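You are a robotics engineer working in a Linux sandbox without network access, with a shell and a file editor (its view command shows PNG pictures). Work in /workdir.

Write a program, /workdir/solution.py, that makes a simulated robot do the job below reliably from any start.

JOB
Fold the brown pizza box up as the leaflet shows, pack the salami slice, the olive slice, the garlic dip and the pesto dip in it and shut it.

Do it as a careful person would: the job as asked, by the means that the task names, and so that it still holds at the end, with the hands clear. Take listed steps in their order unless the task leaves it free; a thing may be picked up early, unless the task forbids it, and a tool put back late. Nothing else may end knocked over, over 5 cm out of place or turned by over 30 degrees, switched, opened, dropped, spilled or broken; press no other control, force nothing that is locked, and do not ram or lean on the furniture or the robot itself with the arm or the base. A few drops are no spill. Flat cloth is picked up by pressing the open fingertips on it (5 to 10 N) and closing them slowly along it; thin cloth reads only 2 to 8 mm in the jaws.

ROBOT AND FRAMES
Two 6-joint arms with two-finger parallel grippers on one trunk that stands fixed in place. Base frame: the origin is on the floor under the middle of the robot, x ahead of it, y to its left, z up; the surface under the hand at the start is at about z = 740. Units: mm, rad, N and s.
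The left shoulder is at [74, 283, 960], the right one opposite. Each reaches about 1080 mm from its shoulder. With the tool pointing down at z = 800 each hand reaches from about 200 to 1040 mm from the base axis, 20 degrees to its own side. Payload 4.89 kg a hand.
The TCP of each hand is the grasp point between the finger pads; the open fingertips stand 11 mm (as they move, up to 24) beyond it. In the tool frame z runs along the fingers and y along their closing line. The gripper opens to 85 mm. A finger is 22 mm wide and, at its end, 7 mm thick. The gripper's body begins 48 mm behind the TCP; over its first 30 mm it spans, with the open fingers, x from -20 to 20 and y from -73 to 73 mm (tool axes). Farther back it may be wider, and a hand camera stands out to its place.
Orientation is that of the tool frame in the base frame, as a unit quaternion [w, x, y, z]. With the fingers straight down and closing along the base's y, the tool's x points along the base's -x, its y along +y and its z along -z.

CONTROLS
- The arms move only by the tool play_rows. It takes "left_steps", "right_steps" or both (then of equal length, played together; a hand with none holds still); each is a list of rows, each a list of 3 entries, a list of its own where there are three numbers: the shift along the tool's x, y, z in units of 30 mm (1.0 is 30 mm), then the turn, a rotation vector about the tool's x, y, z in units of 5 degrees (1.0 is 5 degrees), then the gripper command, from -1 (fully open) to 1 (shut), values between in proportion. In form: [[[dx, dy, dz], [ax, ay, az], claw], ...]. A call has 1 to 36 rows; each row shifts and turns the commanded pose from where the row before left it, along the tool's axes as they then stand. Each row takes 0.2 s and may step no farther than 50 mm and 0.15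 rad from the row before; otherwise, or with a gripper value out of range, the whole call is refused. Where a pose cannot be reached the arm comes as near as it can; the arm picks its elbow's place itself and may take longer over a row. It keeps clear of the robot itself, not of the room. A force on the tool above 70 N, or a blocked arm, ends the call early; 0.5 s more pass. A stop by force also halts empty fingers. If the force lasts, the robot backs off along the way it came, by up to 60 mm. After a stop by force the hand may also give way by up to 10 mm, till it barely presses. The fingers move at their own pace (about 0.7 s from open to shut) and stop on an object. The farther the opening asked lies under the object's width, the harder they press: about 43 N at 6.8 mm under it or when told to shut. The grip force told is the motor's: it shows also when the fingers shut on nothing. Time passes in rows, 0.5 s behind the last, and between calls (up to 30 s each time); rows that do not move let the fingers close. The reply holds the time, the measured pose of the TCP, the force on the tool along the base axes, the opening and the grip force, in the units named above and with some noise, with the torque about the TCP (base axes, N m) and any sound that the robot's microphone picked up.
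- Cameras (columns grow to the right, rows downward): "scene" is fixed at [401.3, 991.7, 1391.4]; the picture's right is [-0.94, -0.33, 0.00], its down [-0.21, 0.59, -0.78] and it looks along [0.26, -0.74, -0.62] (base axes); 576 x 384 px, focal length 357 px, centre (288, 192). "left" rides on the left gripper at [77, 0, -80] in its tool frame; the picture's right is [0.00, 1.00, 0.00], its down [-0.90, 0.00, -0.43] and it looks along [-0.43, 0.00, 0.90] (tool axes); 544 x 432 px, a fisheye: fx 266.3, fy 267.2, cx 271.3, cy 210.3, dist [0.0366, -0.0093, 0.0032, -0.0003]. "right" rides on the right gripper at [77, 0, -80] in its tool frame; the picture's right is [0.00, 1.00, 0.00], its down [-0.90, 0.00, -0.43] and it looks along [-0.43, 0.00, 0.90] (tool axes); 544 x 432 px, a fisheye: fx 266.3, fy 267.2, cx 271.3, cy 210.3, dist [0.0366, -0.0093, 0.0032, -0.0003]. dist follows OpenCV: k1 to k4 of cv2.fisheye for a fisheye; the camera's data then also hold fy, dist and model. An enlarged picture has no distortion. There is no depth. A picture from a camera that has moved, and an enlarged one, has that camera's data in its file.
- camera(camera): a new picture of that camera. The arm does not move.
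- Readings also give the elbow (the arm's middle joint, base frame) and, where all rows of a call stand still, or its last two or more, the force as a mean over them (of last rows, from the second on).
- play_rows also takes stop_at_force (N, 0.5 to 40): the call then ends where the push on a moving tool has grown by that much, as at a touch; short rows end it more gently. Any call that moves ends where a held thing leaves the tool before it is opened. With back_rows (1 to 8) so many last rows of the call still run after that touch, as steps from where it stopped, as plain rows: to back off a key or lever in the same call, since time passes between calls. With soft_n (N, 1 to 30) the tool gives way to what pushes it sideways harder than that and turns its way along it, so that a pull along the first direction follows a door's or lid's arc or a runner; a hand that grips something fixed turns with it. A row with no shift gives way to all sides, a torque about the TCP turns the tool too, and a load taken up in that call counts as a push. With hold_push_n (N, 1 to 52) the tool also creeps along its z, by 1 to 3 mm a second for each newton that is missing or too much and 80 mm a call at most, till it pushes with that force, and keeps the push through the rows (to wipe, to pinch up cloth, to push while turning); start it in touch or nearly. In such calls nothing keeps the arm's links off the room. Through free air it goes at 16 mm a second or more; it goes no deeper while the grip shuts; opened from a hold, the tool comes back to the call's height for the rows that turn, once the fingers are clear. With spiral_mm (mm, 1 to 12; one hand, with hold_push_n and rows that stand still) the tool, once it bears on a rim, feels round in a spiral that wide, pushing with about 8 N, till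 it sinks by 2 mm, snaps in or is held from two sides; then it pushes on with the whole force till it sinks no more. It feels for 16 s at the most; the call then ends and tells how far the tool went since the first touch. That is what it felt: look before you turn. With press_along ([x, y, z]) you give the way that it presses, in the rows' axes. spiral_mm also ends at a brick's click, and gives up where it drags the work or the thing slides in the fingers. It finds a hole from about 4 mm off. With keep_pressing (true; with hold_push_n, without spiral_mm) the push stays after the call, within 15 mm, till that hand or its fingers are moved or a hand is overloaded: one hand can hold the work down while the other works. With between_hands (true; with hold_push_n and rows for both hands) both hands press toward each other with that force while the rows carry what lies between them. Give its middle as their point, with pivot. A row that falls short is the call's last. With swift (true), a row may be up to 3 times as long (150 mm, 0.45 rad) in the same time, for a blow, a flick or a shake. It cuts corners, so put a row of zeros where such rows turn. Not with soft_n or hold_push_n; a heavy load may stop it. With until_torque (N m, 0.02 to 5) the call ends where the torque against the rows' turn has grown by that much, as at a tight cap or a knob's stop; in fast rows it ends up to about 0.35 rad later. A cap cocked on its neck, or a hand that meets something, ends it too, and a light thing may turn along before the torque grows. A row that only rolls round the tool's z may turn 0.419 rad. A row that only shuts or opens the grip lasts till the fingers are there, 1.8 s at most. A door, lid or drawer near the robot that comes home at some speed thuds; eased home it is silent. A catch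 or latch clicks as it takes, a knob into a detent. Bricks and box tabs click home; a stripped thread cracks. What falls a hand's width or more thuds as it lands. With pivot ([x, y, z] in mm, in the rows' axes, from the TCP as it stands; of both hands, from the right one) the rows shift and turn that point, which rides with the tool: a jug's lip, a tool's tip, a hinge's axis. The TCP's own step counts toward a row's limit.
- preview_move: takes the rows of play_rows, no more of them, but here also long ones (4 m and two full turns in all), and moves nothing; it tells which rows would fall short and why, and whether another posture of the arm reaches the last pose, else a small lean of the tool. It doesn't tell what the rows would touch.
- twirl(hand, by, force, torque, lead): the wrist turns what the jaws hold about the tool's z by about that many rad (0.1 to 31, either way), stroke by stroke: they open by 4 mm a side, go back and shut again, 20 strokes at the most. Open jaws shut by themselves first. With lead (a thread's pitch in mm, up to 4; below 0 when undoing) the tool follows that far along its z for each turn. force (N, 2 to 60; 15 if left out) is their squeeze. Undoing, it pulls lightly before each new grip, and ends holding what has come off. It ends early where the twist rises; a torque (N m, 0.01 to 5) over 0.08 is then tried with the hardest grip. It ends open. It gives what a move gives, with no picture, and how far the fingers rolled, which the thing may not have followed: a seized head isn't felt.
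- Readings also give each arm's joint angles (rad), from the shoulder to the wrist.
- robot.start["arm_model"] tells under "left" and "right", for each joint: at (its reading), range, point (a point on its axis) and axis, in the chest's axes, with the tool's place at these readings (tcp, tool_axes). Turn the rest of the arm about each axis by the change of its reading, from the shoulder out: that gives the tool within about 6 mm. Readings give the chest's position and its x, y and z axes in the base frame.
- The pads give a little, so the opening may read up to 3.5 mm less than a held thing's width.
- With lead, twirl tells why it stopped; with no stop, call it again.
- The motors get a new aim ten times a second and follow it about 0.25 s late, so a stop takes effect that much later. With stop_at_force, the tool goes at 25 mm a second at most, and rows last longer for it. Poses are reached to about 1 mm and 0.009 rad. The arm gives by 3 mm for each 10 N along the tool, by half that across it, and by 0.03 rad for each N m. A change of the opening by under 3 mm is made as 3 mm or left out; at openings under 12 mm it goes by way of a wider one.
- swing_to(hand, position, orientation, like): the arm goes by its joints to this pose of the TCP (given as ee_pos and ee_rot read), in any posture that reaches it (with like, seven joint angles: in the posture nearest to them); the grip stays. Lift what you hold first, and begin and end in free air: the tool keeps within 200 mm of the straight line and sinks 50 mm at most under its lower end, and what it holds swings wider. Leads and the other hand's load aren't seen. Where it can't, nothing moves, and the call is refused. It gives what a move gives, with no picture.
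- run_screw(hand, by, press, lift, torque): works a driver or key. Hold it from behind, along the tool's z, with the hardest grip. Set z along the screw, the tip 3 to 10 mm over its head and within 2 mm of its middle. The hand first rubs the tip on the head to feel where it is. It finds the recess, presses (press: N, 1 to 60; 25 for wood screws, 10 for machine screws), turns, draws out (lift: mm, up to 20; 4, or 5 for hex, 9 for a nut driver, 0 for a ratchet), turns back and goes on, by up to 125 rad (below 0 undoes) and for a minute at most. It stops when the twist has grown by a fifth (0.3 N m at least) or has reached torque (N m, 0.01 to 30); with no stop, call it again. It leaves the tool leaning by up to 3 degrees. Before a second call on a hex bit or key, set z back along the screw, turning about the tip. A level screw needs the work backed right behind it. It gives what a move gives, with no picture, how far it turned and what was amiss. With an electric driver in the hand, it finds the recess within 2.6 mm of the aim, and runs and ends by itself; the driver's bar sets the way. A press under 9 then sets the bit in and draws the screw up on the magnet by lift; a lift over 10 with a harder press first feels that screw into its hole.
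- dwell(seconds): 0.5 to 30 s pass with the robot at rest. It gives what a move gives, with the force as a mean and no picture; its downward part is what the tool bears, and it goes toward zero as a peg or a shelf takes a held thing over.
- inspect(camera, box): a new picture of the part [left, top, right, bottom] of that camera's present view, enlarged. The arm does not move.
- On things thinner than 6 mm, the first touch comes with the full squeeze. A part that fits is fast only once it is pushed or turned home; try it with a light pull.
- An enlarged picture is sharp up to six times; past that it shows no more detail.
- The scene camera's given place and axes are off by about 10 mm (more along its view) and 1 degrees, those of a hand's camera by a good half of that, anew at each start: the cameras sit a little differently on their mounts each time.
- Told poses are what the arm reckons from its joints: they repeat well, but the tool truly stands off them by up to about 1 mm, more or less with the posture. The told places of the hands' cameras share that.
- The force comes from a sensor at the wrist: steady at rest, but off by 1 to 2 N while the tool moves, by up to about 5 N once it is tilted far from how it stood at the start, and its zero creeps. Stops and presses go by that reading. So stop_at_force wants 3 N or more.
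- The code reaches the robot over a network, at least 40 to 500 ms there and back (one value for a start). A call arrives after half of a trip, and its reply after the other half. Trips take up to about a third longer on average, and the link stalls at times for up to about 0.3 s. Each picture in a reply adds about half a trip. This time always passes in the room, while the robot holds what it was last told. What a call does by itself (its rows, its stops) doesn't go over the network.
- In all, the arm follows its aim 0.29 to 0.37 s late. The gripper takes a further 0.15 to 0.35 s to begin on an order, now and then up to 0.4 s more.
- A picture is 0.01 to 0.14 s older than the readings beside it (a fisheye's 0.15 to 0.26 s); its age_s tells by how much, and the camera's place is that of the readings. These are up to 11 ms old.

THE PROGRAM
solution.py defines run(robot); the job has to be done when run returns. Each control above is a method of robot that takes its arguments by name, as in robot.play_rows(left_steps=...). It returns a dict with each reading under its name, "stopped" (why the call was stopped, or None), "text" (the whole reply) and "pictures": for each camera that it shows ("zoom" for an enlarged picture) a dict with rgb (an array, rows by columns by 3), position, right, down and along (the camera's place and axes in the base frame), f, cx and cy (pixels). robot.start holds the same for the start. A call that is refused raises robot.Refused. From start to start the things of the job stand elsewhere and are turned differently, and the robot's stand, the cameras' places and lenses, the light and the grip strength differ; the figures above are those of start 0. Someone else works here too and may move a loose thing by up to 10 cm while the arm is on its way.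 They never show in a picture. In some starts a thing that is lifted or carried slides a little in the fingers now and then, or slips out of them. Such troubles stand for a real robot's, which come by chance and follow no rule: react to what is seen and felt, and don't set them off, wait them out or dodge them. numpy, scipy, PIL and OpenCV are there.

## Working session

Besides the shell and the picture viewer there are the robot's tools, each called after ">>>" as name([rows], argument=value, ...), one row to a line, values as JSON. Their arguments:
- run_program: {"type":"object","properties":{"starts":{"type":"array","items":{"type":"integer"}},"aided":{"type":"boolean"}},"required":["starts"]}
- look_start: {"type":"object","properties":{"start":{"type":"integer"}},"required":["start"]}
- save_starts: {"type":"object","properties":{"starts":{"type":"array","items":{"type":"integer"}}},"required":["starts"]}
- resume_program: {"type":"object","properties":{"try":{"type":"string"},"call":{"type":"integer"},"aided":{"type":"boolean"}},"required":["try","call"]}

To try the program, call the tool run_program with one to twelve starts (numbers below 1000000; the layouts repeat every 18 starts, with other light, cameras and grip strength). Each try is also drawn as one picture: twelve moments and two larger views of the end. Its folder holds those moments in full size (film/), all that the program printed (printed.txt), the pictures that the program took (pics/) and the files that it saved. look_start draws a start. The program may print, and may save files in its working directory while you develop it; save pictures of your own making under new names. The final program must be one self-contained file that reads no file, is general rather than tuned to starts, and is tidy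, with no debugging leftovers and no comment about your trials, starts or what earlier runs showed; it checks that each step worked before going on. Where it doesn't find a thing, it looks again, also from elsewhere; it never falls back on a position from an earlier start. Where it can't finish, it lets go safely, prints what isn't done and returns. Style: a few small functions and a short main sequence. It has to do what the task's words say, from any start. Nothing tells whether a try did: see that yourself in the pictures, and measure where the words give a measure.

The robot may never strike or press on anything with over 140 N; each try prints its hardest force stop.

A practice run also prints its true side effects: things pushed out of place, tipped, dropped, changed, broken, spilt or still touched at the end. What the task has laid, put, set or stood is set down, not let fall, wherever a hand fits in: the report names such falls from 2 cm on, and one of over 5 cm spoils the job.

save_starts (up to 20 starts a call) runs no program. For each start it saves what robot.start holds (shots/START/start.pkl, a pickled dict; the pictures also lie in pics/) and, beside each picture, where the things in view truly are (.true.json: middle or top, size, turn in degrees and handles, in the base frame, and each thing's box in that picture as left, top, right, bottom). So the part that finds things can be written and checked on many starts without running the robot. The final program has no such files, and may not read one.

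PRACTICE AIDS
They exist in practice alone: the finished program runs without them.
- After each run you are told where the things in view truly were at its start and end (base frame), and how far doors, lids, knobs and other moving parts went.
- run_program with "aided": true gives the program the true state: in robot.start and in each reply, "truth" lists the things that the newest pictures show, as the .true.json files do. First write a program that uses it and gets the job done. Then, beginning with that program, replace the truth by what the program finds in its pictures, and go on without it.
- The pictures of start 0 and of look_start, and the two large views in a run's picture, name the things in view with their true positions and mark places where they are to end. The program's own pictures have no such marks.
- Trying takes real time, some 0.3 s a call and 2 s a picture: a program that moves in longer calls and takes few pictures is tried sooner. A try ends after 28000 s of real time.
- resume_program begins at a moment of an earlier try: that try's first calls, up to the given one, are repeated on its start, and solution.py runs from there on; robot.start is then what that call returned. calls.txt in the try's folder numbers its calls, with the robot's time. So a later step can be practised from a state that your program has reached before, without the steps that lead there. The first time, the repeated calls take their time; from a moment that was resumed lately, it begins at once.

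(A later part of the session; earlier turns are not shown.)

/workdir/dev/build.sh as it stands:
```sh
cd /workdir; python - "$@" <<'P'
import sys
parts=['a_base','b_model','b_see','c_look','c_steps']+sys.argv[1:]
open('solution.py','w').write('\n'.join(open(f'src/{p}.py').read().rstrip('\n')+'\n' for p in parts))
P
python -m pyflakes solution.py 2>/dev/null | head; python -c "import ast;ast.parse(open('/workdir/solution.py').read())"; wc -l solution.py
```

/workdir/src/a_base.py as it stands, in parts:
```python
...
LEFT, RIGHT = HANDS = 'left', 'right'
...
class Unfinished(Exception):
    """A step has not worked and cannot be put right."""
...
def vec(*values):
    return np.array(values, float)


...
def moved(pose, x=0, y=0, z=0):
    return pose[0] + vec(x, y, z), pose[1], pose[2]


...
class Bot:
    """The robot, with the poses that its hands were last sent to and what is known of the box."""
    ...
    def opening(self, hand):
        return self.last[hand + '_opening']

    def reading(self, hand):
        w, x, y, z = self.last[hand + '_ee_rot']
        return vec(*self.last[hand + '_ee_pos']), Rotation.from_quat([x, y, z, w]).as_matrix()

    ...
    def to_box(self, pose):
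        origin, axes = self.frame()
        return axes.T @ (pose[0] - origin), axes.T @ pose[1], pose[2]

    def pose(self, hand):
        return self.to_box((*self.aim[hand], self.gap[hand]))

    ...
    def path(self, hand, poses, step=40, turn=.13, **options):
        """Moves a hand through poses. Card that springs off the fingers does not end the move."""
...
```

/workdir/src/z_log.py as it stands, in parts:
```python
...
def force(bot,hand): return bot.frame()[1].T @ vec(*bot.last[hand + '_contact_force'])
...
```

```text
truly, at the start (base frame, mm): brown pizza box middle [695.0, 209.0, 741.0], turned 14.0 degrees; salami slice middle [739.0, -192.0, 760.0], turned -62.0 degrees; brown pizza box inside top [695.0, 211.0, 743.0], turned 14.0 degrees; olive slice middle [811.0, -153.0, 760.0], turned -62.0 degrees; garlic dip middle [868.0, -83.0, 763.0], turned -62.0 degrees; pesto dip middle [936.0, -126.0, 763.0], turned -62.0 degrees; soap valve middle [648.0, -305.0, 752.0], turned -90.0 degrees; pump piston middle [748.0, -330.0, 754.0], turned -90.0 degrees; pump spring middle [678.0, -375.0, 753.0], turned -90.0 degrees; brown pizza box back wall middle [666.0, 328.0, 741.0], turned to -0.0 degrees (shut 90.0, open 0.0); brown pizza box lid middle [638.0, 441.0, 741.0], turned to 0.0 degrees (shut 90.0, open 0.0); bristle head middle [578.0, -375.0, 759.0], turned -90.0 degrees; brown pizza box right back ear middle [779.0, 355.0, 741.0], turned to 0.0 degrees (shut 90.0, open 0.0); brown pizza box right lid wing middle [741.0, 470.0, 741.0], turned to 0.0 degrees (shut 90.0, open 0.0); brown pizza box left back ear middle [553.0, 299.0, 741.0], turned to 0.0 degrees (shut 90.0, open 0.0); brown pizza box left lid wing middle [534.0, 418.0, 741.0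], turned to 0.0 degrees (shut 90.0, open 0.0)
truly, at the end (base frame, mm): brown pizza box middle [662.0, 159.0, 741.0], turned 17.0 degrees; salami slice middle [650.0, 121.0, 753.0], turned 17.0 degrees; brown pizza box inside top [661.0, 160.0, 743.0], turned 17.0 degrees; olive slice middle [628.0, 191.0, 753.0], turned 17.0 degrees; garlic dip middle [723.0, 144.0, 756.0], turned -65.0 degrees; pesto dip middle [700.0, 213.0, 756.0], turned -63.0 degrees; brown pizza box wall top middle [689.0, 69.0, 792.0], turned to 87.5 degrees (shut 90.0, open 0.0); brown pizza box lid flap middle [686.0, 77.0, 772.0], turned to 87.5 degrees (shut 90.0, open 0.0); brown pizza box front wall middle [690.0, 66.0, 767.0], turned to 89.4 degrees (shut 90.0, open 0.0); brown pizza box inner wall middle [688.0, 73.0, 767.0], turned to 91.7 degrees (shut 90.0, open 0.0); brown pizza box lid middle [660.0, 165.0, 792.0], turned to 92.1 degrees (shut 90.0, open 0.0); brown pizza box right lid wing middle [743.0, 187.0, 772.0], turned to 92.6 degrees (shut 90.0, open 0.0); brown pizza box right side middle [750.0, 185.0, 767.0], turned to 89.2 degrees (shut 90.0, open 0.0); brown pizza box left lid wing middle [579.0, 138.0, 772.0], turned to 93.2 degrees (shut 90.0, open 0.0); brown pizza box left side middle [574.0, 132.0, 767.0], turned to 90.1 degrees (shut 90.0, open 0.0); serving board middle [827.0, -145.0, 745.0], turned -62.0 degrees
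truly, parts that move: brown pizza box back wall turns from 90 (shut) to 0 (open) degrees: -0 at the start, -0.1 to 90.5 on the way, 87.4 at the end; brown pizza box lid turns from 90 (shut) to 0 (open) degrees: 0 at the start, -0.9 to 92.2 on the way, 92.1 at the end; brown pizza box right back ear turns from 90 (shut) to 0 (open) degrees: 0 at the start, -6.8 to 144.4 on the way, 89.5 at the end; brown pizza box right lid wing turns from 90 (shut) to 0 (open) degrees: 0 at the start, 0 to 155.7 on the way, 92.6 at the end; brown pizza box left back ear turns from 90 (shut) to 0 (open) degrees: 0 at the start, -8.9 to 143.3 on the way, 89.4 at the end; brown pizza box left lid wing turns from 90 (shut) to 0 (open) degrees: 0 at the start, -0.1 to 156.3 on the way, 93.2 at the end; brown pizza box right side turns from 90 (shut) to 0 (open) degrees: 0 at the start, 0 to 137.9 on the way, 89.2 at the end; brown pizza box front wall turns from 90 (shut) to 0 (open) degrees: -0 at the start, -0.1 to 90.6 on the way, 89.4 at the end

start 176: the program ran to its end; ended at 835 s after 304 calls; force stops 0; side effects: none; picture: runs/094_start176/film.png
truly, at the start (base frame, mm): brown pizza box middle [681.0, 118.0, 741.0], turned 3.0 degrees; salami slice middle [756.0, -167.0, 760.0], turned 175.0 degrees; brown pizza box inside top [681.0, 120.0, 743.0], turned 3.0 degrees; olive slice middle [749.0, -249.0, 760.0], turned 175.0 degrees; garlic dip middle [776.0, -335.0, 763.0], turned 175.0 degrees; pesto dip middle [702.0, -368.0, 763.0], turned 175.0 degrees; brown pizza box left side middle [564.0, 112.0, 741.0], turned to 0.0 degrees (shut 90.0, open 0.0); brown pizza box left front ear middle [571.0, -10.0, 741.0], turned to -0.0 degrees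 (shut 90.0, open 0.0); soap valve middle [648.0, -405.0, 752.0], turned -90.0 degrees; pump spring middle [678.0, -475.0, 753.0], turned -90.0 degrees; pump piston middle [748.0, -430.0, 754.0], turned -90.0 degrees; brown pizza box left back ear middle [558.0, 233.0, 741.0], turned to 0.0 degrees (shut 90.0, open 0.0); bristle head middle [578.0, -475.0, 759.0], turned -90.0 degrees; brown pizza box front wall middle [687.0, -3.0, 741.0], turned to -0.0 degrees (shut 90.0, open 0.0); brown pizza box wall top middle [688.0, -32.0, 741.0], turned to -0.0 degrees (shut 90.0, open 0.0); brown pizza box back wall middle [675.0, 240.0, 741.0], turned to -0.0 degrees (shut 90.0, open 0.0)
truly, at the end (base frame, mm): brown pizza box middle [667.0, 154.0, 741.0], turned 17.0 degrees; salami slice middle [653.0, 115.0, 753.0], turned -164.0 degrees; brown pizza box inside top [666.0, 155.0, 743.0], turned 17.0 degrees; olive slice middle [632.0, 187.0, 753.0], turned -164.0 degrees; garlic dip middle [724.0, 136.0, 756.0], turned -175.0 degrees; pesto dip middle [704.0, 209.0, 756.0], turned -175.0 degrees; brown pizza box wall top middle [693.0, 64.0, 792.0], turned to 87.5 degrees (shut 90.0, open 0.0); brown pizza box lid flap middle [691.0, 72.0, 770.0], turned to 87.0 degrees (shut 90.0, open 0.0); brown pizza box front wall middle [694.0, 61.0, 767.0], turned to 89.4 degrees (shut 90.0, open 0.0); brown pizza box inner wall middle [692.0, 68.0, 767.0], turned to 91.6 degrees (shut 90.0, open 0.0); brown pizza box lid middle [665.0, 161.0, 791.0], turned to 92.6 degrees (shut 90.0, open 0.0); brown pizza box right lid wing middle [748.0, 182.0, 772.0], turned to 91.8 degrees (shut 90.0, open 0.0); brown pizza box right side middle [754.0, 180.0, 767.0], turned to 90.8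 degrees (shut 90.0, open 0.0); brown pizza box left lid wing middle [583.0, 133.0, 772.0], turned to 92.0 degrees (shut 90.0, open 0.0); brown pizza box left side middle [579.0, 128.0, 767.0], turned to 90.3 degrees (shut 90.0, open 0.0); leaflet middle [964.0, 124.0, 885.0], turned -88.0 degrees
truly, parts that move: brown pizza box left side turns from 90 (shut) to 0 (open) degrees: 0 at the start, 0 to 139.7 on the way, 90.3 at the end; brown pizza box left front ear turns from 90 (shut) to 0 (open) degrees: -0 at the start, -10.7 to 138.4 on the way, 89.6 at the end; brown pizza box left back ear turns from 90 (shut) to 0 (open) degrees: 0 at the start, -10.7 to 143.3 on the way, 89.5 at the end; brown pizza box front wall turns from 90 (shut) to 0 (open) degrees: -0 at the start, -0.1 to 90.6 on the way, 89.4 at the end; brown pizza box wall top turns from 90 (shut) to 0 (open) degrees: -0 at the start, -0 to 97.3 on the way, 87.5 at the end; brown pizza box back wall turns from 90 (shut) to 0 (open) degrees: -0 at the start, -0 to 90.5 on the way, 87.5 at the end; brown pizza box lid turns from 90 (shut) to 0 (open) degrees: 0 at the start, -0.5 to 92.6 on the way, 92.6 at the end; brown pizza box left lid wing turns from 90 (shut) to 0 (open) degrees: 0 at the start, 0 to 154.6 on the way, 92 at the end

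start 177: the program ran to its end; ended at 893 s after 328 calls; force stops 0; side effects: none; picture: runs/094_start177/film.png
truly, at the start (base frame, mm): brown pizza box middle [813.0, 68.0, 741.0], turned 19.0 degrees; salami slice middle [1025.0, -189.0, 760.0], turned 114.0 degrees; brown pizza box inside top [812.0, 70.0, 743.0], turned 19.0 degrees; olive slice middle [950.0, -223.0, 760.0], turned 114.0 degrees; garlic dip middle [889.0, -289.0, 763.0], turned 114.0 degrees; pesto dip middle [824.0, -241.0, 763.0], turned 114.0 degrees; bristle head middle [678.0, -475.0, 759.0], turned -90.0 degrees; soap valve middle [748.0, -405.0, 752.0], turned -90.0 degrees; pump spring middle [778.0, -475.0, 753.0], turned -90.0 degrees; brush stand middle [758.0, -590.0, 751.0], turned -90.0 degrees; brown pizza box left back ear middle [663.0, 144.0, 741.0], turned to 0.0 degrees (shut 90.0, open 0.0); brown pizza box left lid wing middle [633.0, 261.0, 741.0], turned to 0.0 degrees (shut 90.0, open 0.0); pump piston middle [848.0, -430.0, 754.0], turned -90.0 degrees; brown pizza box left side middle [702.0, 30.0, 741.0], turned to 0.0 degrees (shut 90.0, open 0.0); brown pizza box back wall middle [773.0, 183.0, 741.0], turned to -0.0 degrees (shut 90.0, open 0.0); brown pizza box lid middle [735.0, 293.0, 741.0], turned to 0.0 degrees (shut 90.0, open 0.0)
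truly, at the end (base frame, mm): brown pizza box middle [763.0, 135.0, 741.0], turned 21.0 degrees; salami slice middle [752.0, 98.0, 753.0], turned -159.0 degrees; brown pizza box inside top [762.0, 137.0, 743.0], turned 21.0 degrees; olive slice middle [727.0, 165.0, 753.0], turned -159.0 degrees; garlic dip middle [825.0, 124.0, 756.0], turned 146.0 degrees; pesto dip middle [797.0, 192.0, 756.0], turned 122.0 degrees; brown pizza box wall top middle [796.0, 48.0, 792.0], turned to 87.4 degrees (shut 90.0, open 0.0); brown pizza box lid flap middle [793.0, 55.0, 771.0], turned to 87.2 degrees (shut 90.0, open 0.0); brown pizza box front wall middle [797.0, 45.0, 767.0], turned to 89.4 degrees (shut 90.0, open 0.0); brown pizza box inner wall middle [795.0, 51.0, 767.0], turned to 91.8 degrees (shut 90.0, open 0.0); brown pizza box left front ear middle [738.0, 26.0, 767.0], turned to 89.6 degrees (shut 90.0, open 0.0); brown pizza box lid middle [760.0, 142.0, 791.0], turned to 92.5 degrees (shut 90.0, open 0.0); brown pizza box right lid wing middle [842.0, 169.0, 772.0], turned to 93.5 degrees (shut 90.0, open 0.0); brown pizza box right side middle [848.0, 168.0, 767.0], turned to 90.1 degrees (shut 90.0, open 0.0); brown pizza box left lid wing middle [681.0, 108.0, 772.0], turned to 93.1 degrees (shut 90.0, open 0.0); brown pizza box left side middle [677.0, 103.0, 767.0], turned to 89.9 degrees (shut 90.0, open 0.0)
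truly, parts that move: brown pizza box left back ear turns from 90 (shut) to 0 (open) degrees: 0 at the start, -7.2 to 143.5 on the way, 89.4 at the end; brown pizza box left lid wing turns from 90 (shut) to 0 (open) degrees: 0 at the start, 0 to 156.2 on the way, 93.1 at the end; brown pizza box left side turns from 90 (shut) to 0 (open) degrees: 0 at the start, 0 to 138 on the way, 89.9 at the end; brown pizza box back wall turns from 90 (shut) to 0 (open) degrees: -0 at the start, -0 to 90.5 on the way, 87.5 at the end; brown pizza box lid turns from 90 (shut) to 0 (open) degrees: 0 at the start, -0.9 to 92.5 on the way, 92.5 at the end; brown pizza box right back ear turns from 90 (shut) to 0 (open) degrees: 0 at the start, -6.5 to 144.3 on the way, 89.4 at the end; brown pizza box right lid wing turns from 90 (shut) to 0 (open) degrees: 0 at the start, 0 to 156.9 on the way, 93.5 at the end; brown pizza box lid flap turns from 90 (shut) to 0 (open) degrees: 0 at the start, 0 to 112.6 on the way, 87.2 at the end
```

```bash
cd /workdir && cp solution.py old/solution_094_11of12.py && tail -24 runs/094_start167/calls.txt | tr '\n' ';'; ls runs/094_start167/pics | grep png | tr '\n' ' '; ls runs/094_start167/film; cat dev/probe.py | head -30; cat src/z_probe.py
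```

```text
28 70.6 s play_rows;29 70.7 s camera;30 74.5 s play_rows;31 74.6 s camera;32 78.4 s play_rows;33 78.5 s camera;34 82.5 s play_rows;35 85.8 s play_rows;36 87.7 s play_rows;37 90.5 s play_rows;38 90.6 s camera;39 96.0 s play_rows;40 97.1 s play_rows;41 98.5 s play_rows;42 99.4 s play_rows;43 100.5 s dwell;44 102.4 s play_rows;45 103.3 s play_rows;46 104.4 s play_rows;47 106.2 s play_rows;48 107.3 s dwell;49 108.3 s play_rows;50 109.2 s play_rows;51 110.3 s play_rows;000_left.png 000_right.png 000_scene.png 002_left.png 005_left.png 008_left.png 010_left.png 013_left.png 023_left.png 033_left.png 039_right.png 042_right.png 044_right.png 051_left.png 00_0s.png
01_12s.png
02_21s.png
03_33s.png
04_41s.png
05_53s.png
06_61s.png
07_75s.png
08_83s.png
09_96s.png
10_102s.png
11_110s.png
def run(robot):
    s=robot.start
    print({k:s[k] for k in s if k.startswith('right_') and 'joint' not in k and 'elbow' not in k})
    r=robot.camera(camera='right'); r=robot.camera(camera='left')

def angles(bot):
    r=bot.robot.camera(camera='scene'); T={t['name'].replace('brown pizza box','').strip():t for t in r.get('truth',[])}
    if not all(k in T for k in('front wall','wall top','inner wall')):
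        r=bot.robot.camera(camera='right'); T.update({t['name'].replace('brown pizza box','').strip():t for t in r.get('truth',[])})
    return ' '.join(f"{SH[n]}={T[n]['now']:.0f}" for n in ('front wall','wall top','inner wall') if n in T)
def state(bot,tag):
    m=bot.to_box((*bot.reading(RIGHT),0))[0]
    print(tag,'d',fmt(m-bot.pose(RIGHT)[0]),'F',fmt(force(bot,RIGHT)),'op',bot.opening(RIGHT),angles(bot))
def setup(robot):
    bot=Bot(robot); T={}
    for cam in ('scene','left','right'):
        T.update({t['name'].replace('brown pizza box','').strip():t for t in robot.camera(camera=cam).get('truth',[])})
    bot.place=true_place(T); print('place',fmt(bot.place))
    return bot
```

View /workdir/runs/094_start167/film.png

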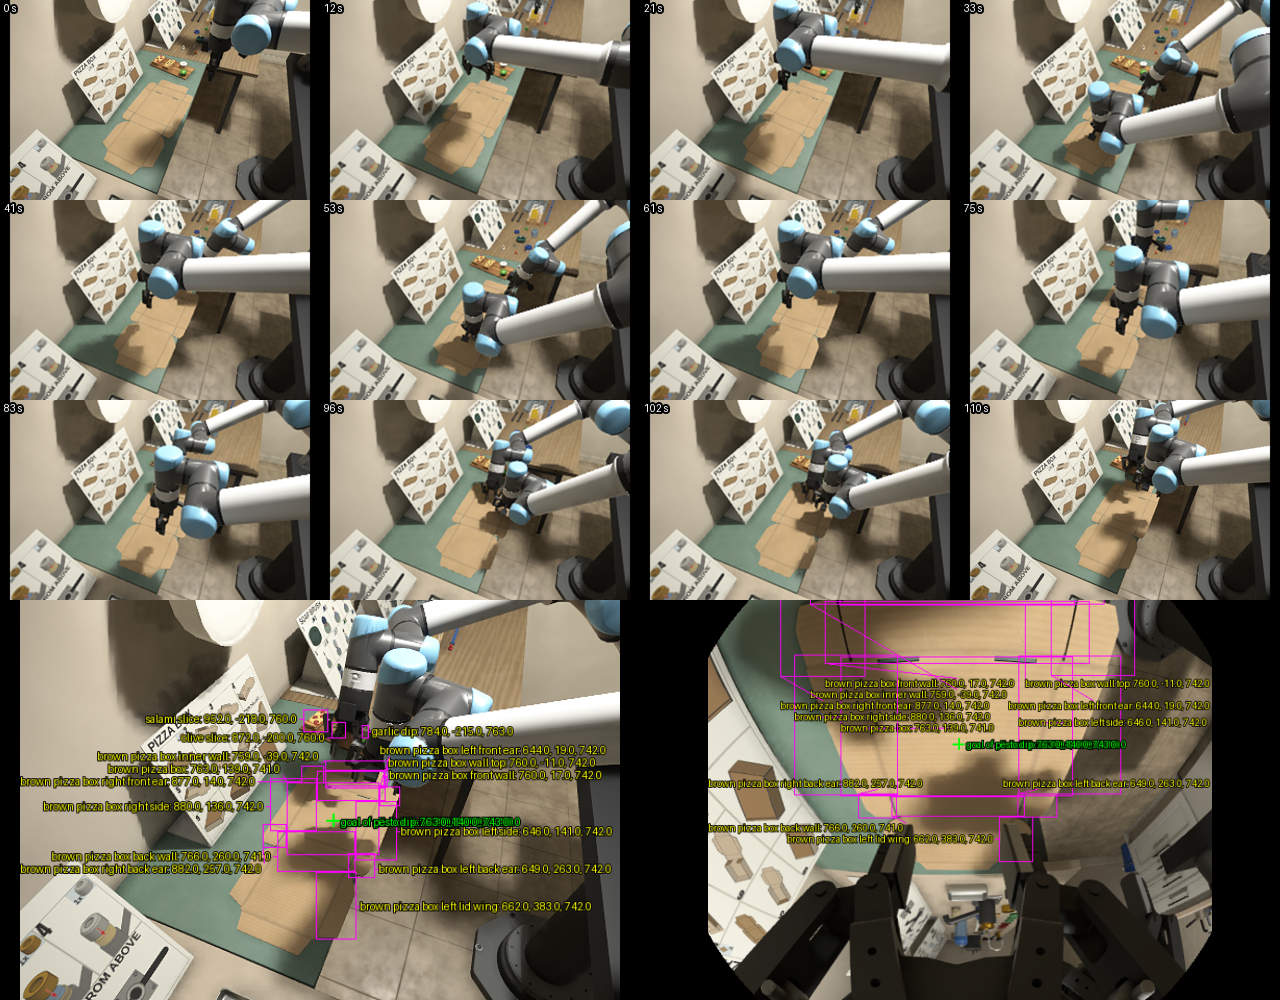

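```bash
cd /workdir && cat > src/z_short.py <<'E'

def fold_ear(*a): raise Unfinished('short test')
E
bash dev/build.sh z_log z_short
```

```text
1262 solution.py
```

>>> run_program(starts=[167], aided=true)

```text
start 167: the program ran to its end; ended at 196 s after 75 calls; force stops 0; side effects: none; picture: runs/095_start167/film.png
truly, at the start (base frame, mm): brown pizza box middle [804.0, 150.0, 741.0], turned -6.0 degrees; salami slice middle [952.0, -218.0, 760.0], turned 77.0 degrees; brown pizza box inside top [804.0, 152.0, 743.0], turned -6.0 degrees; olive slice middle [872.0, -200.0, 760.0], turned 77.0 degrees; garlic dip middle [784.0, -215.0, 763.0], turned 77.0 degrees; pesto dip middle [760.0, -138.0, 763.0], turned 77.0 degrees; bristle head middle [678.0, -475.0, 759.0], turned -90.0 degrees; soap valve middle [748.0, -405.0, 752.0], turned -90.0 degrees; brown pizza box left side middle [688.0, 161.0, 741.0], turned to 0.0 degrees (shut 90.0, open 0.0); pump spring middle [778.0, -475.0, 753.0], turned -90.0 degrees; brown pizza box left back ear middle [700.0, 282.0, 741.0], turned to 0.0 degrees (shut 90.0, open 0.0); brown pizza box left front ear middle [676.0, 40.0, 741.0], turned to -0.0 degrees (shut 90.0, open 0.0); pump piston middle [848.0, -430.0, 754.0], turned -90.0 degrees; brush stand middle [758.0, -590.0, 751.0], turned -90.0 degrees; brown pizza box back wall middle [816.0, 271.0, 741.0], turned to -0.0 degrees (shut 90.0, open 0.0); brown pizza box front wall middle [792.0, 29.0, 741.0], turned to -0.0 degrees (shut 90.0, open 0.0)
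truly, at the end (base frame, mm): brown pizza box middle [764.0, 141.0, 741.0], turned -1.0 degrees; salami slice middle [952.0, -218.0, 760.0], turned 77.0 degrees; brown pizza box inside top [764.0, 143.0, 743.0], turned -1.0 degrees; olive slice middle [872.0, -200.0, 760.0], turned 77.0 degrees; garlic dip middle [784.0, -215.0, 763.0], turned 77.0 degrees; pesto dip middle [760.0, -138.0, 763.0], turned 77.0 degrees; brown pizza box back wall middle [766.0, 263.0, 742.0], turned to 0.1 degrees (shut 90.0, open 0.0); brown pizza box left back ear middle [671.0, 264.0, 766.0], turned to -0.6 degrees (shut 90.0, open 0.0); brown pizza box right back ear middle [861.0, 261.0, 766.0], turned to -0.6 degrees (shut 90.0, open 0.0); brown pizza box left side middle [669.0, 142.0, 766.0], turned to 82.2 degrees (shut 90.0, open 0.0); brown pizza box right side middle [859.0, 140.0, 766.0], turned to 82.3 degrees (shut 90.0, open 0.0); brown pizza box lid middle [767.0, 379.0, 742.0], turned to -0.1 degrees (shut 90.0, open 0.0); brown pizza box front wall middle [762.0, 19.0, 742.0], turned to 0.1 degrees (shut 90.0, open 0.0); brown pizza box left lid wing middle [661.0, 384.0, 742.0], turned to 0.1 degrees (shut 90.0, open 0.0); brown pizza box right lid wing middle [874.0, 381.0, 742.0], turned to 0.1 degrees (shut 90.0, open 0.0); brown pizza box left front ear middle [667.0, 20.0, 766.0], turned to -0.6 degrees (shut 90.0, open 0.0)
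truly, parts that move: brown pizza box left side turns from 90 (shut) to 0 (open) degrees: 0 at the start, 0 to 138.5 on the way, 82.2 at the end; brown pizza box left back ear turns from 90 (shut) to 0 (open) degrees: 0 at the start, -8 to 0 on the way, -0.6 at the end; brown pizza box left front ear turns from 90 (shut) to 0 (open) degrees: -0 at the start, -8 to -0 on the way, -0.6 at the end; brown pizza box back wall turns from 90 (shut) to 0 (open) degrees: -0 at the start, -0 to 0.2 on the way, 0.1 at the end; brown pizza box front wall turns from 90 (shut) to 0 (open) degrees: -0 at the start, -0 to 0.1 on the way, 0.1 at the end; brown pizza box lid turns from 90 (shut) to 0 (open) degrees: 0 at the start, -0.2 to 0 on the way, -0.1 at the end; brown pizza box left lid wing turns from 90 (shut) to 0 (open) degrees: 0 at the start, 0 to 0.1 on the way, 0.1 at the end; brown pizza box right lid wing turns from 90 (shut) to 0 (open) degrees: 0 at the start, 0 to 0.1 on the way, 0.1 at the end
Stopped, as short test. Not done: folding the tray, folding the lid, packing the food, shutting the box
```

```bash
cd /workdir && sed -n '/^33 /,/^46 /p' runs/095_start167/log.txt | cut -c1-330; grep -E " fold_side " runs/09[13]_*/log.txt | awk 'NR%8==2||NR%8==3' | cut -c10-130
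```

```text
33 T (759.3 138.5 -0.8) 
33 CAL 1280 True err (-0.7 -0.3 0.5) [ 1.16  1.69  0.69 -0.45  0.22  0.01]
33 CAL 1277 True err (-0.7 -0.2 0.5) [ 1.13  1.67  0.69 -0.46  0.23 -0.  ]
34 pin r (0.9 -46.3 83.4) d (0.9 -1.2 0.8) F (0.0 -0.5 0.5) op 29.7 0.0 | (0.0 -0.4 0.1) 
35 pin r (0.4 -46.5 28.9) d (0.0 0.0 0.0) F (-0.4 -0.1 1.5) op 29.7 0.0 | (0.1 -0.1 -0.2) TOUCH
36 pin r (1.8 -46.3 28.0) d (1.4 0.1 -0.9) F (-10.5 -5.1 43.1) op 32.8 8.2 | (0.1 -0.1 -0.1) 
37 look l (9.6 150.6 219.7) d (-0.4 0.6 -0.3) F (0.1 0.6 -0.1) op 85.1 0.0 | (-8.5 -3.8 45.1) 
38 T (759.6 138.7 -0.9) 
38 FIT - True 477 err (0.8 1.0 0.3) dev () [475, 476, 477]
39 fold_side l (-102.9 14.7 20.7) d (-0.0 -0.3 -0.0) F (0.4 -0.3 0.0) op 85.1 0.1 | (-8.2 -3.1 45.1) 
40 fold_side l (-102.7 15.6 11.9) d (0.2 0.9 0.2) F (-0.1 -0.4 -0.2) op 85.1 0.0 | (-8.4 -3.4 45.2) 
41 fold_side l (-18.6 13.8 42.4) d (-2.3 -1.2 6.9) F (-15.4 0.0 14.1) op 85.6 0.5 | (6.9 1.0 42.9) 
42 dwell (-13.5 -0.1 13.2) (7.4 0.9 42.7)
43 fold_side l (-63.7 15.6 111.8) d (0.2 0.6 -0.5) F (1.0 -0.2 -0.5) op 85.1 0.0 | (-4.0 -2.7 45.5) 
44 look l (9.5 150.5 219.9) d (-0.5 0.5 -0.1) F (-0.1 -0.3 -0.8) op 85.1 0.2 | (-4.9 -2.6 45.9) 
45 T (763.8 138.3 -1.2) LS=82
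45 FIT near side True 371 err (0.9 1.6 0.2) dev (1.1) [199, 155, 156, 373, 371, 364]
46 fold_side l (103.5 14.7 21.4) d (0.7 -0.3 0.7) F (-0.2 -0.2 0.5) op 85.1 0.0 | (-5.2 -2.6 46.0) 
start154/log.txt:38 fold_side l (-102.6 15.3 11.7) d (-0.2 0.1 -0.2) F (-0.6 0.3 0.0) op 85.1 0.0 | (-8.1 -2.6 46.2) 
start154/log.txt:39 fold_side l (-19.3 14.0 40.5) d (-3.0 -1.0 5.0) F (-13.3 0.7 13.6) op 85.5 0.3 | (2.3 -0.3 43.5) 
start155/log.txt:52 fold_side l (-102.0 14.9 12.0) d (-0.2 0.0 -0.7) F (0.9 -0.0 0.9) op 85.2 0.0 | (-8.1 -4.9 44.9) 
start155/log.txt:53 fold_side l (-19.9 13.9 41.7) d (-3.5 -1.1 6.2) F (-15.8 0.8 15.4) op 85.5 0.0 | (5.9 -1.6 43.6) 
start156/log.txt:45 fold_side l (-101.1 14.7 11.5) d (0.6 -0.4 0.2) F (0.9 -0.8 0.5) op 85.2 0.0 | (-6.9 -5.4 45.0) 
start156/log.txt:46 fold_side l (-18.3 14.3 42.0) d (-2.0 -0.7 6.5) F (-12.6 -0.9 14.8) op 85.5 0.1 | (3.9 -2.7 43.9) 
start157/log.txt:45 fold_side l (-102.4 14.1 12.1) d (0.6 -0.1 0.9) F (-0.2 -0.0 0.4) op 85.2 0.0 | (-6.5 -5.6 45.5) 
start157/log.txt:46 fold_side l (-18.7 14.8 41.9) d (-2.4 -0.2 6.4) F (-16.1 0.3 16.1) op 85.6 0.7 | (5.9 -0.8 42.6) 
start158/log.txt:31 fold_side l (-102.3 15.6 10.4) d (1.0 0.4 -0.4) F (-0.6 -0.2 0.6) op 85.1 0.0 | (-5.6 -3.6 46.1) 
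start158/log.txt:32 fold_side l (-18.1 14.2 41.8) d (-1.7 -0.8 6.3) F (-14.3 -0.7 14.5) op 85.7 0.5 | (4.8 0.3 43.0) 
start159/log.txt:38 fold_side l (-103.3 15.0 11.2) d (-0.5 -0.3 0.1) F (0.4 0.3 0.5) op 85.1 0.0 | (-7.6 -3.1 44.5) 
start159/log.txt:39 fold_side l (-18.7 13.8 42.3) d (-2.4 -1.2 6.8) F (-14.0 0.2 15.0) op 85.6 0.5 | (5.2 0.5 43.8) 
start161/log.txt:38 fold_side l (-102.4 14.7 11.3) d (0.2 -0.4 0.0) F (0.2 0.4 -0.1) op 85.2 0.0 | (-10.2 -3.6 45.2) 
start161/log.txt:39 fold_side l (-19.3 13.9 41.2) d (-2.9 -1.1 5.7) F (-13.7 0.5 13.8) op 85.6 0.3 | (1.6 -0.6 42.5) 
start160/log.txt:40 fold_side l (-103.2 15.4 12.2) d (-0.3 0.1 0.3) F (0.2 0.1 0.5) op 85.1 0.1 | (-6.7 -6.6 45.0) 
start160/log.txt:41 fold_side l (-18.7 14.6 40.9) d (-2.4 -0.4 5.4) F (-10.9 0.4 14.2) op 85.6 0.7 | (2.5 -3.5 43.0) 
start165/log.txt:40 fold_side l (-102.6 15.9 11.6) d (0.2 0.8 -0.1) F (0.4 0.1 0.2) op 84.8 0.0 | (-9.6 -3.1 46.8) 
start165/log.txt:41 fold_side l (-18.8 14.2 40.0) d (-2.5 -0.8 4.5) F (-13.8 -0.6 12.8) op 85.5 1.5 | (1.7 -0.1 44.9) 
```

```bash
cd /workdir && cat > solution.py <<'E'
def run(robot):
    print(robot.start['text'][:1200])
E
```

```text
(no output)
```

>>> resume_program(try="094_start167", call=41)

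```text
start 167: the program ran to its end; ended at 99 s after 0 calls; force stops 1, the hardest at 70 N; side effects: pizza box is still touched; picture: runs/096_start167/film.png
truly, at the start (base frame, mm): brown pizza box middle [804.0, 150.0, 741.0], turned -6.0 degrees; salami slice middle [952.0, -218.0, 760.0], turned 77.0 degrees; brown pizza box inside top [804.0, 152.0, 743.0], turned -6.0 degrees; olive slice middle [872.0, -200.0, 760.0], turned 77.0 degrees; garlic dip middle [784.0, -215.0, 763.0], turned 77.0 degrees; pesto dip middle [760.0, -138.0, 763.0], turned 77.0 degrees; bristle head middle [678.0, -475.0, 759.0], turned -90.0 degrees; soap valve middle [748.0, -405.0, 752.0], turned -90.0 degrees; brown pizza box left side middle [688.0, 161.0, 741.0], turned to 0.0 degrees (shut 90.0, open 0.0); pump spring middle [778.0, -475.0, 753.0], turned -90.0 degrees; brown pizza box left back ear middle [700.0, 282.0, 741.0], turned to 0.0 degrees (shut 90.0, open 0.0); brown pizza box left front ear middle [676.0, 40.0, 741.0], turned to -0.0 degrees (shut 90.0, open 0.0); pump piston middle [848.0, -430.0, 754.0], turned -90.0 degrees; brush stand middle [758.0, -590.0, 751.0], turned -90.0 degrees; brown pizza box back wall middle [816.0, 271.0, 741.0], turned to -0.0 degrees (shut 90.0, open 0.0); brown pizza box front wall middle [792.0, 29.0, 741.0], turned to -0.0 degrees (shut 90.0, open 0.0)
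truly, at the end (base frame, mm): brown pizza box middle [763.0, 139.0, 741.0], turned -1.0 degrees; salami slice middle [952.0, -218.0, 760.0], turned 77.0 degrees; brown pizza box inside top [763.0, 140.0, 743.0], turned -1.0 degrees; olive slice middle [872.0, -200.0, 760.0], turned 77.0 degrees; garlic dip middle [784.0, -215.0, 763.0], turned 77.0 degrees; pesto dip middle [760.0, -138.0, 763.0], turned 77.0 degrees; brown pizza box left side middle [646.0, 141.0, 742.0], turned to 0.1 degrees (shut 90.0, open 0.0); brown pizza box front wall middle [760.0, 17.0, 742.0], turned to 0.1 degrees (shut 90.0, open 0.0); brown pizza box left back ear middle [649.0, 263.0, 742.0], turned to 0.1 degrees (shut 90.0, open 0.0); brown pizza box wall top middle [760.0, -11.0, 742.0], turned to 0.2 degrees (shut 90.0, open 0.0); brown pizza box right side middle [880.0, 136.0, 742.0], turned to 0.1 degrees (shut 90.0, open 0.0); brown pizza box inner wall middle [759.0, -39.0, 742.0], turned to -0.0 degrees (shut 90.0, open 0.0); brown pizza box left front ear middle [644.0, 19.0, 742.0], turned to 0.0 degrees (shut 90.0, open 0.0); brown pizza box right front ear middle [877.0, 14.0, 742.0], turned to 0.1 degrees (shut 90.0, open 0.0); brown pizza box back wall middle [766.0, 260.0, 742.0], turned to 0.0 degrees (shut 90.0, open 0.0); brown pizza box right back ear middle [882.0, 257.0, 742.0], turned to 0.1 degrees (shut 90.0, open 0.0)
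truly, parts that move: brown pizza box left side turns from 90 (shut) to 0 (open) degrees: 0 at the start, 0 to 0.1 on the way, 0.1 at the end; brown pizza box left back ear turns from 90 (shut) to 0 (open) degrees: 0 at the start, 0 to 0.1 on the way, 0.1 at the end; brown pizza box left front ear turns from 90 (shut) to 0 (open) degrees: -0 at the start, -0 to -0 on the way, 0 at the end; brown pizza box back wall turns from 90 (shut) to 0 (open) degrees: -0 at the start, -0 to -0 on the way, 0 at the end; brown pizza box front wall turns from 90 (shut) to 0 (open) degrees: -0 at the start, -0 to 0.1 on the way, 0.1 at the end; brown pizza box lid turns from 90 (shut) to 0 (open) degrees: 0 at the start, 0 to 0 on the way, 0 at the end; brown pizza box left lid wing turns from 90 (shut) to 0 (open) degrees: 0 at the start, 0 to 0.2 on the way, 0.2 at the end; brown pizza box right lid wing turns from 90 (shut) to 0 (open) degrees: 0 at the start, 0 to 0.1 on the way, 0.1 at the end
time: 98.5
left_ee_pos: [664.6, 156.9, 751.1]
left_ee_rot: [0.025, 0.713, 0.7, 0.025]
left_contact_force: [-0.5, 0.3, 1.7]
left_torque: [0.02, -0.1, -0.04]
left_opening: 85.1
left_grasp_force: 0.3
left_joint angles: [0.211, 0.705, 0.0, 1.73, 2.503, 1.587, -1.379]
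left_elbow: [327.9, 354.9, 1283.8]
right_ee_pos: [761.3, 92.6, 768.9]
right_ee_rot: [0.159, -0.684, 0.695, 0.156]
right_contact_force: [-1.5, -1.9, 4.2]
right_torque: [-0.02, 0.01, 0.01]
right_opening: 29.7
right_grasp_force: 0.1
right_joint angles: [0.361, 1.04, 0.0, 1.082, 2.297, 1.155, -1.157]
right_elbow: [400.9, -283.9, 1174.9]
left joints allow a turn about the tool's z of: [1.571, -4.363]
chest position: [-0.2, 0.2, 960.3]
chest axes: [[1.0, 0.0, 0.0002], [0.0, 1.0, 0.0], [-0.0002, 0.0, 1.0]]
stops so far: 1, the hardest at 70 N
stopped in row 4 (right hand): the force on the tool passed its limit at 70 N (the readings are from after the stop); the commanded pose is now the measured one
```

```bash
cd /workdir && cat > src/z_p2.py <<'E'

def run(robot):
    bot=Bot(robot); bot.place=vec(759.6,138.7,-.9)
    def st(t): print(t,'L',fmt(bot.to_box((*bot.reading(LEFT),0))[0]),fmt(force(bot,LEFT)),bot.opening(LEFT),'R',fmt(bot.to_box((*bot.reading(RIGHT),0))[0]),fmt(force(bot,RIGHT)),bot.opening(RIGHT),bot.last['stopped'])
    st('start'); p=bot.pose(LEFT)
    for dx,dz in (4,-1.5),(5.5,-1.5),(7,-1.5),(8.5,-1.5),(10,-1.5),(10.5,-1.5),(10.6,4.2),(11,7),(11.5,11),(12.5,15):
        bot.path(LEFT,[moved(p,dx,0,dz)]); st((dx,dz))
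E
bash dev/build.sh z_log z_p2
```

```text
1267 solution.py
```

>>> resume_program(try="094_start167", call=40)

```text
start 167: the program ran to its end; ended at 107 s after 10 calls; force stops 0; side effects: pizza box is still touched; pizza box left side is still touched; picture: runs/097_start167/film.png
truly, at the start (base frame, mm): brown pizza box middle [804.0, 150.0, 741.0], turned -6.0 degrees; salami slice middle [952.0, -218.0, 760.0], turned 77.0 degrees; brown pizza box inside top [804.0, 152.0, 743.0], turned -6.0 degrees; olive slice middle [872.0, -200.0, 760.0], turned 77.0 degrees; garlic dip middle [784.0, -215.0, 763.0], turned 77.0 degrees; pesto dip middle [760.0, -138.0, 763.0], turned 77.0 degrees; bristle head middle [678.0, -475.0, 759.0], turned -90.0 degrees; soap valve middle [748.0, -405.0, 752.0], turned -90.0 degrees; brown pizza box left side middle [688.0, 161.0, 741.0], turned to 0.0 degrees (shut 90.0, open 0.0); pump spring middle [778.0, -475.0, 753.0], turned -90.0 degrees; brown pizza box left back ear middle [700.0, 282.0, 741.0], turned to 0.0 degrees (shut 90.0, open 0.0); brown pizza box left front ear middle [676.0, 40.0, 741.0], turned to -0.0 degrees (shut 90.0, open 0.0); pump piston middle [848.0, -430.0, 754.0], turned -90.0 degrees; brush stand middle [758.0, -590.0, 751.0], turned -90.0 degrees; brown pizza box back wall middle [816.0, 271.0, 741.0], turned to -0.0 degrees (shut 90.0, open 0.0); brown pizza box front wall middle [792.0, 29.0, 741.0], turned to -0.0 degrees (shut 90.0, open 0.0)
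truly, at the end (base frame, mm): brown pizza box middle [763.0, 139.0, 741.0], turned -1.0 degrees; salami slice middle [952.0, -218.0, 760.0], turned 77.0 degrees; brown pizza box inside top [763.0, 141.0, 743.0], turned -1.0 degrees; olive slice middle [872.0, -200.0, 760.0], turned 77.0 degrees; garlic dip middle [784.0, -215.0, 763.0], turned 77.0 degrees; pesto dip middle [760.0, -138.0, 763.0], turned 77.0 degrees; brown pizza box left side middle [647.0, 141.0, 748.0], turned to 15.9 degrees (shut 90.0, open 0.0); brown pizza box front wall middle [760.0, 17.0, 741.0], turned to 0.0 degrees (shut 90.0, open 0.0); brown pizza box wall top middle [759.0, -11.0, 742.0], turned to 0.2 degrees (shut 90.0, open 0.0); brown pizza box left back ear middle [650.0, 263.0, 748.0], turned to 0.0 degrees (shut 90.0, open 0.0); brown pizza box right side middle [879.0, 136.0, 741.0], turned to 0.0 degrees (shut 90.0, open 0.0); brown pizza box inner wall middle [759.0, -39.0, 742.0], turned to -0.0 degrees (shut 90.0, open 0.0); brown pizza box left front ear middle [644.0, 19.0, 748.0], turned to 0.0 degrees (shut 90.0, open 0.0); brown pizza box right front ear middle [876.0, 14.0, 742.0], turned to 0.0 degrees (shut 90.0, open 0.0); brown pizza box back wall middle [765.0, 261.0, 741.0], turned to 0.0 degrees (shut 90.0, open 0.0); brown pizza box right back ear middle [882.0, 257.0, 741.0], turned to 0.0 degrees (shut 90.0, open 0.0)
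truly, parts that move: brown pizza box left side turns from 90 (shut) to 0 (open) degrees: 0 at the start, 0 to 15.9 on the way, 15.9 at the end; brown pizza box left back ear turns from 90 (shut) to 0 (open) degrees: 0 at the start, 0 to 0 on the way, 0 at the end; brown pizza box left front ear turns from 90 (shut) to 0 (open) degrees: -0 at the start, -0 to -0 on the way, 0 at the end; brown pizza box back wall turns from 90 (shut) to 0 (open) degrees: -0 at the start, -0 to -0 on the way, 0 at the end; brown pizza box front wall turns from 90 (shut) to 0 (open) degrees: -0 at the start, -0 to -0 on the way, 0 at the end; brown pizza box lid turns from 90 (shut) to 0 (open) degrees: 0 at the start, 0 to 0 on the way, 0 at the end; brown pizza box left lid wing turns from 90 (shut) to 0 (open) degrees: 0 at the start, 0 to 0.2 on the way, 0.2 at the end; brown pizza box right lid wing turns from 90 (shut) to 0 (open) degrees: 0 at the start, 0 to 0.1 on the way, 0.1 at the end
start L (-102.4 16.4 12.3) (0.9 0.0 0.3) 85.1 R (0.8 -46.0 28.0) (-7.6 -5.3 44.8) 32.3 None
(4, -1.5) L (-98.5 15.7 11.0) (-1.2 -0.2 1.6) 85.1 R (0.8 -46.0 28.0) (-7.1 -5.5 44.9) 32.3 None
(5.5, -1.5) L (-98.2 15.8 10.9) (-6.3 0.5 1.9) 85.6 R (0.9 -46.0 28.0) (-6.9 -5.3 44.4) 32.3 None
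(7, -1.5) L (-97.7 16.1 10.6) (-10.1 -0.3 2.3) 85.6 R (1.0 -45.9 28.0) (-6.2 -5.0 44.1) 31.9 None
(8.5, -1.5) L (-97.1 16.3 10.6) (-12.2 1.8 3.0) 85.6 R (1.7 -45.8 27.9) (-4.9 -4.8 44.1) 31.9 None
(10, -1.5) L (-96.1 16.6 10.7) (-12.9 1.7 3.0) 85.6 R (2.0 -45.7 28.0) (-4.2 -4.3 43.8) 31.9 None
(10.5, -1.5) L (-95.8 16.7 10.7) (-13.3 1.8 3.2) 85.6 R (2.1 -45.7 27.9) (-4.0 -4.2 43.8) 31.9 None
(10.6, 4.2) L (-95.3 16.8 13.8) (-10.7 0.6 -2.2) 85.6 R (2.1 -45.7 27.9) (-4.4 -4.2 43.7) 31.9 None
(11, 7) L (-95.2 16.7 16.3) (-11.4 2.7 -2.0) 85.6 R (2.2 -45.6 27.9) (-4.2 -4.1 43.8) 31.9 None
(11.5, 11) L (-94.4 16.6 20.3) (-11.2 2.9 -3.1) 85.6 R (2.2 -45.6 27.9) (-4.3 -4.0 43.8) 31.9 None
(12.5, 15) L (-93.7 16.8 23.9) (-10.3 3.1 -2.8) 85.6 R (2.2 -45.6 27.9) (-4.2 -4.0 44.1) 31.9 None
```

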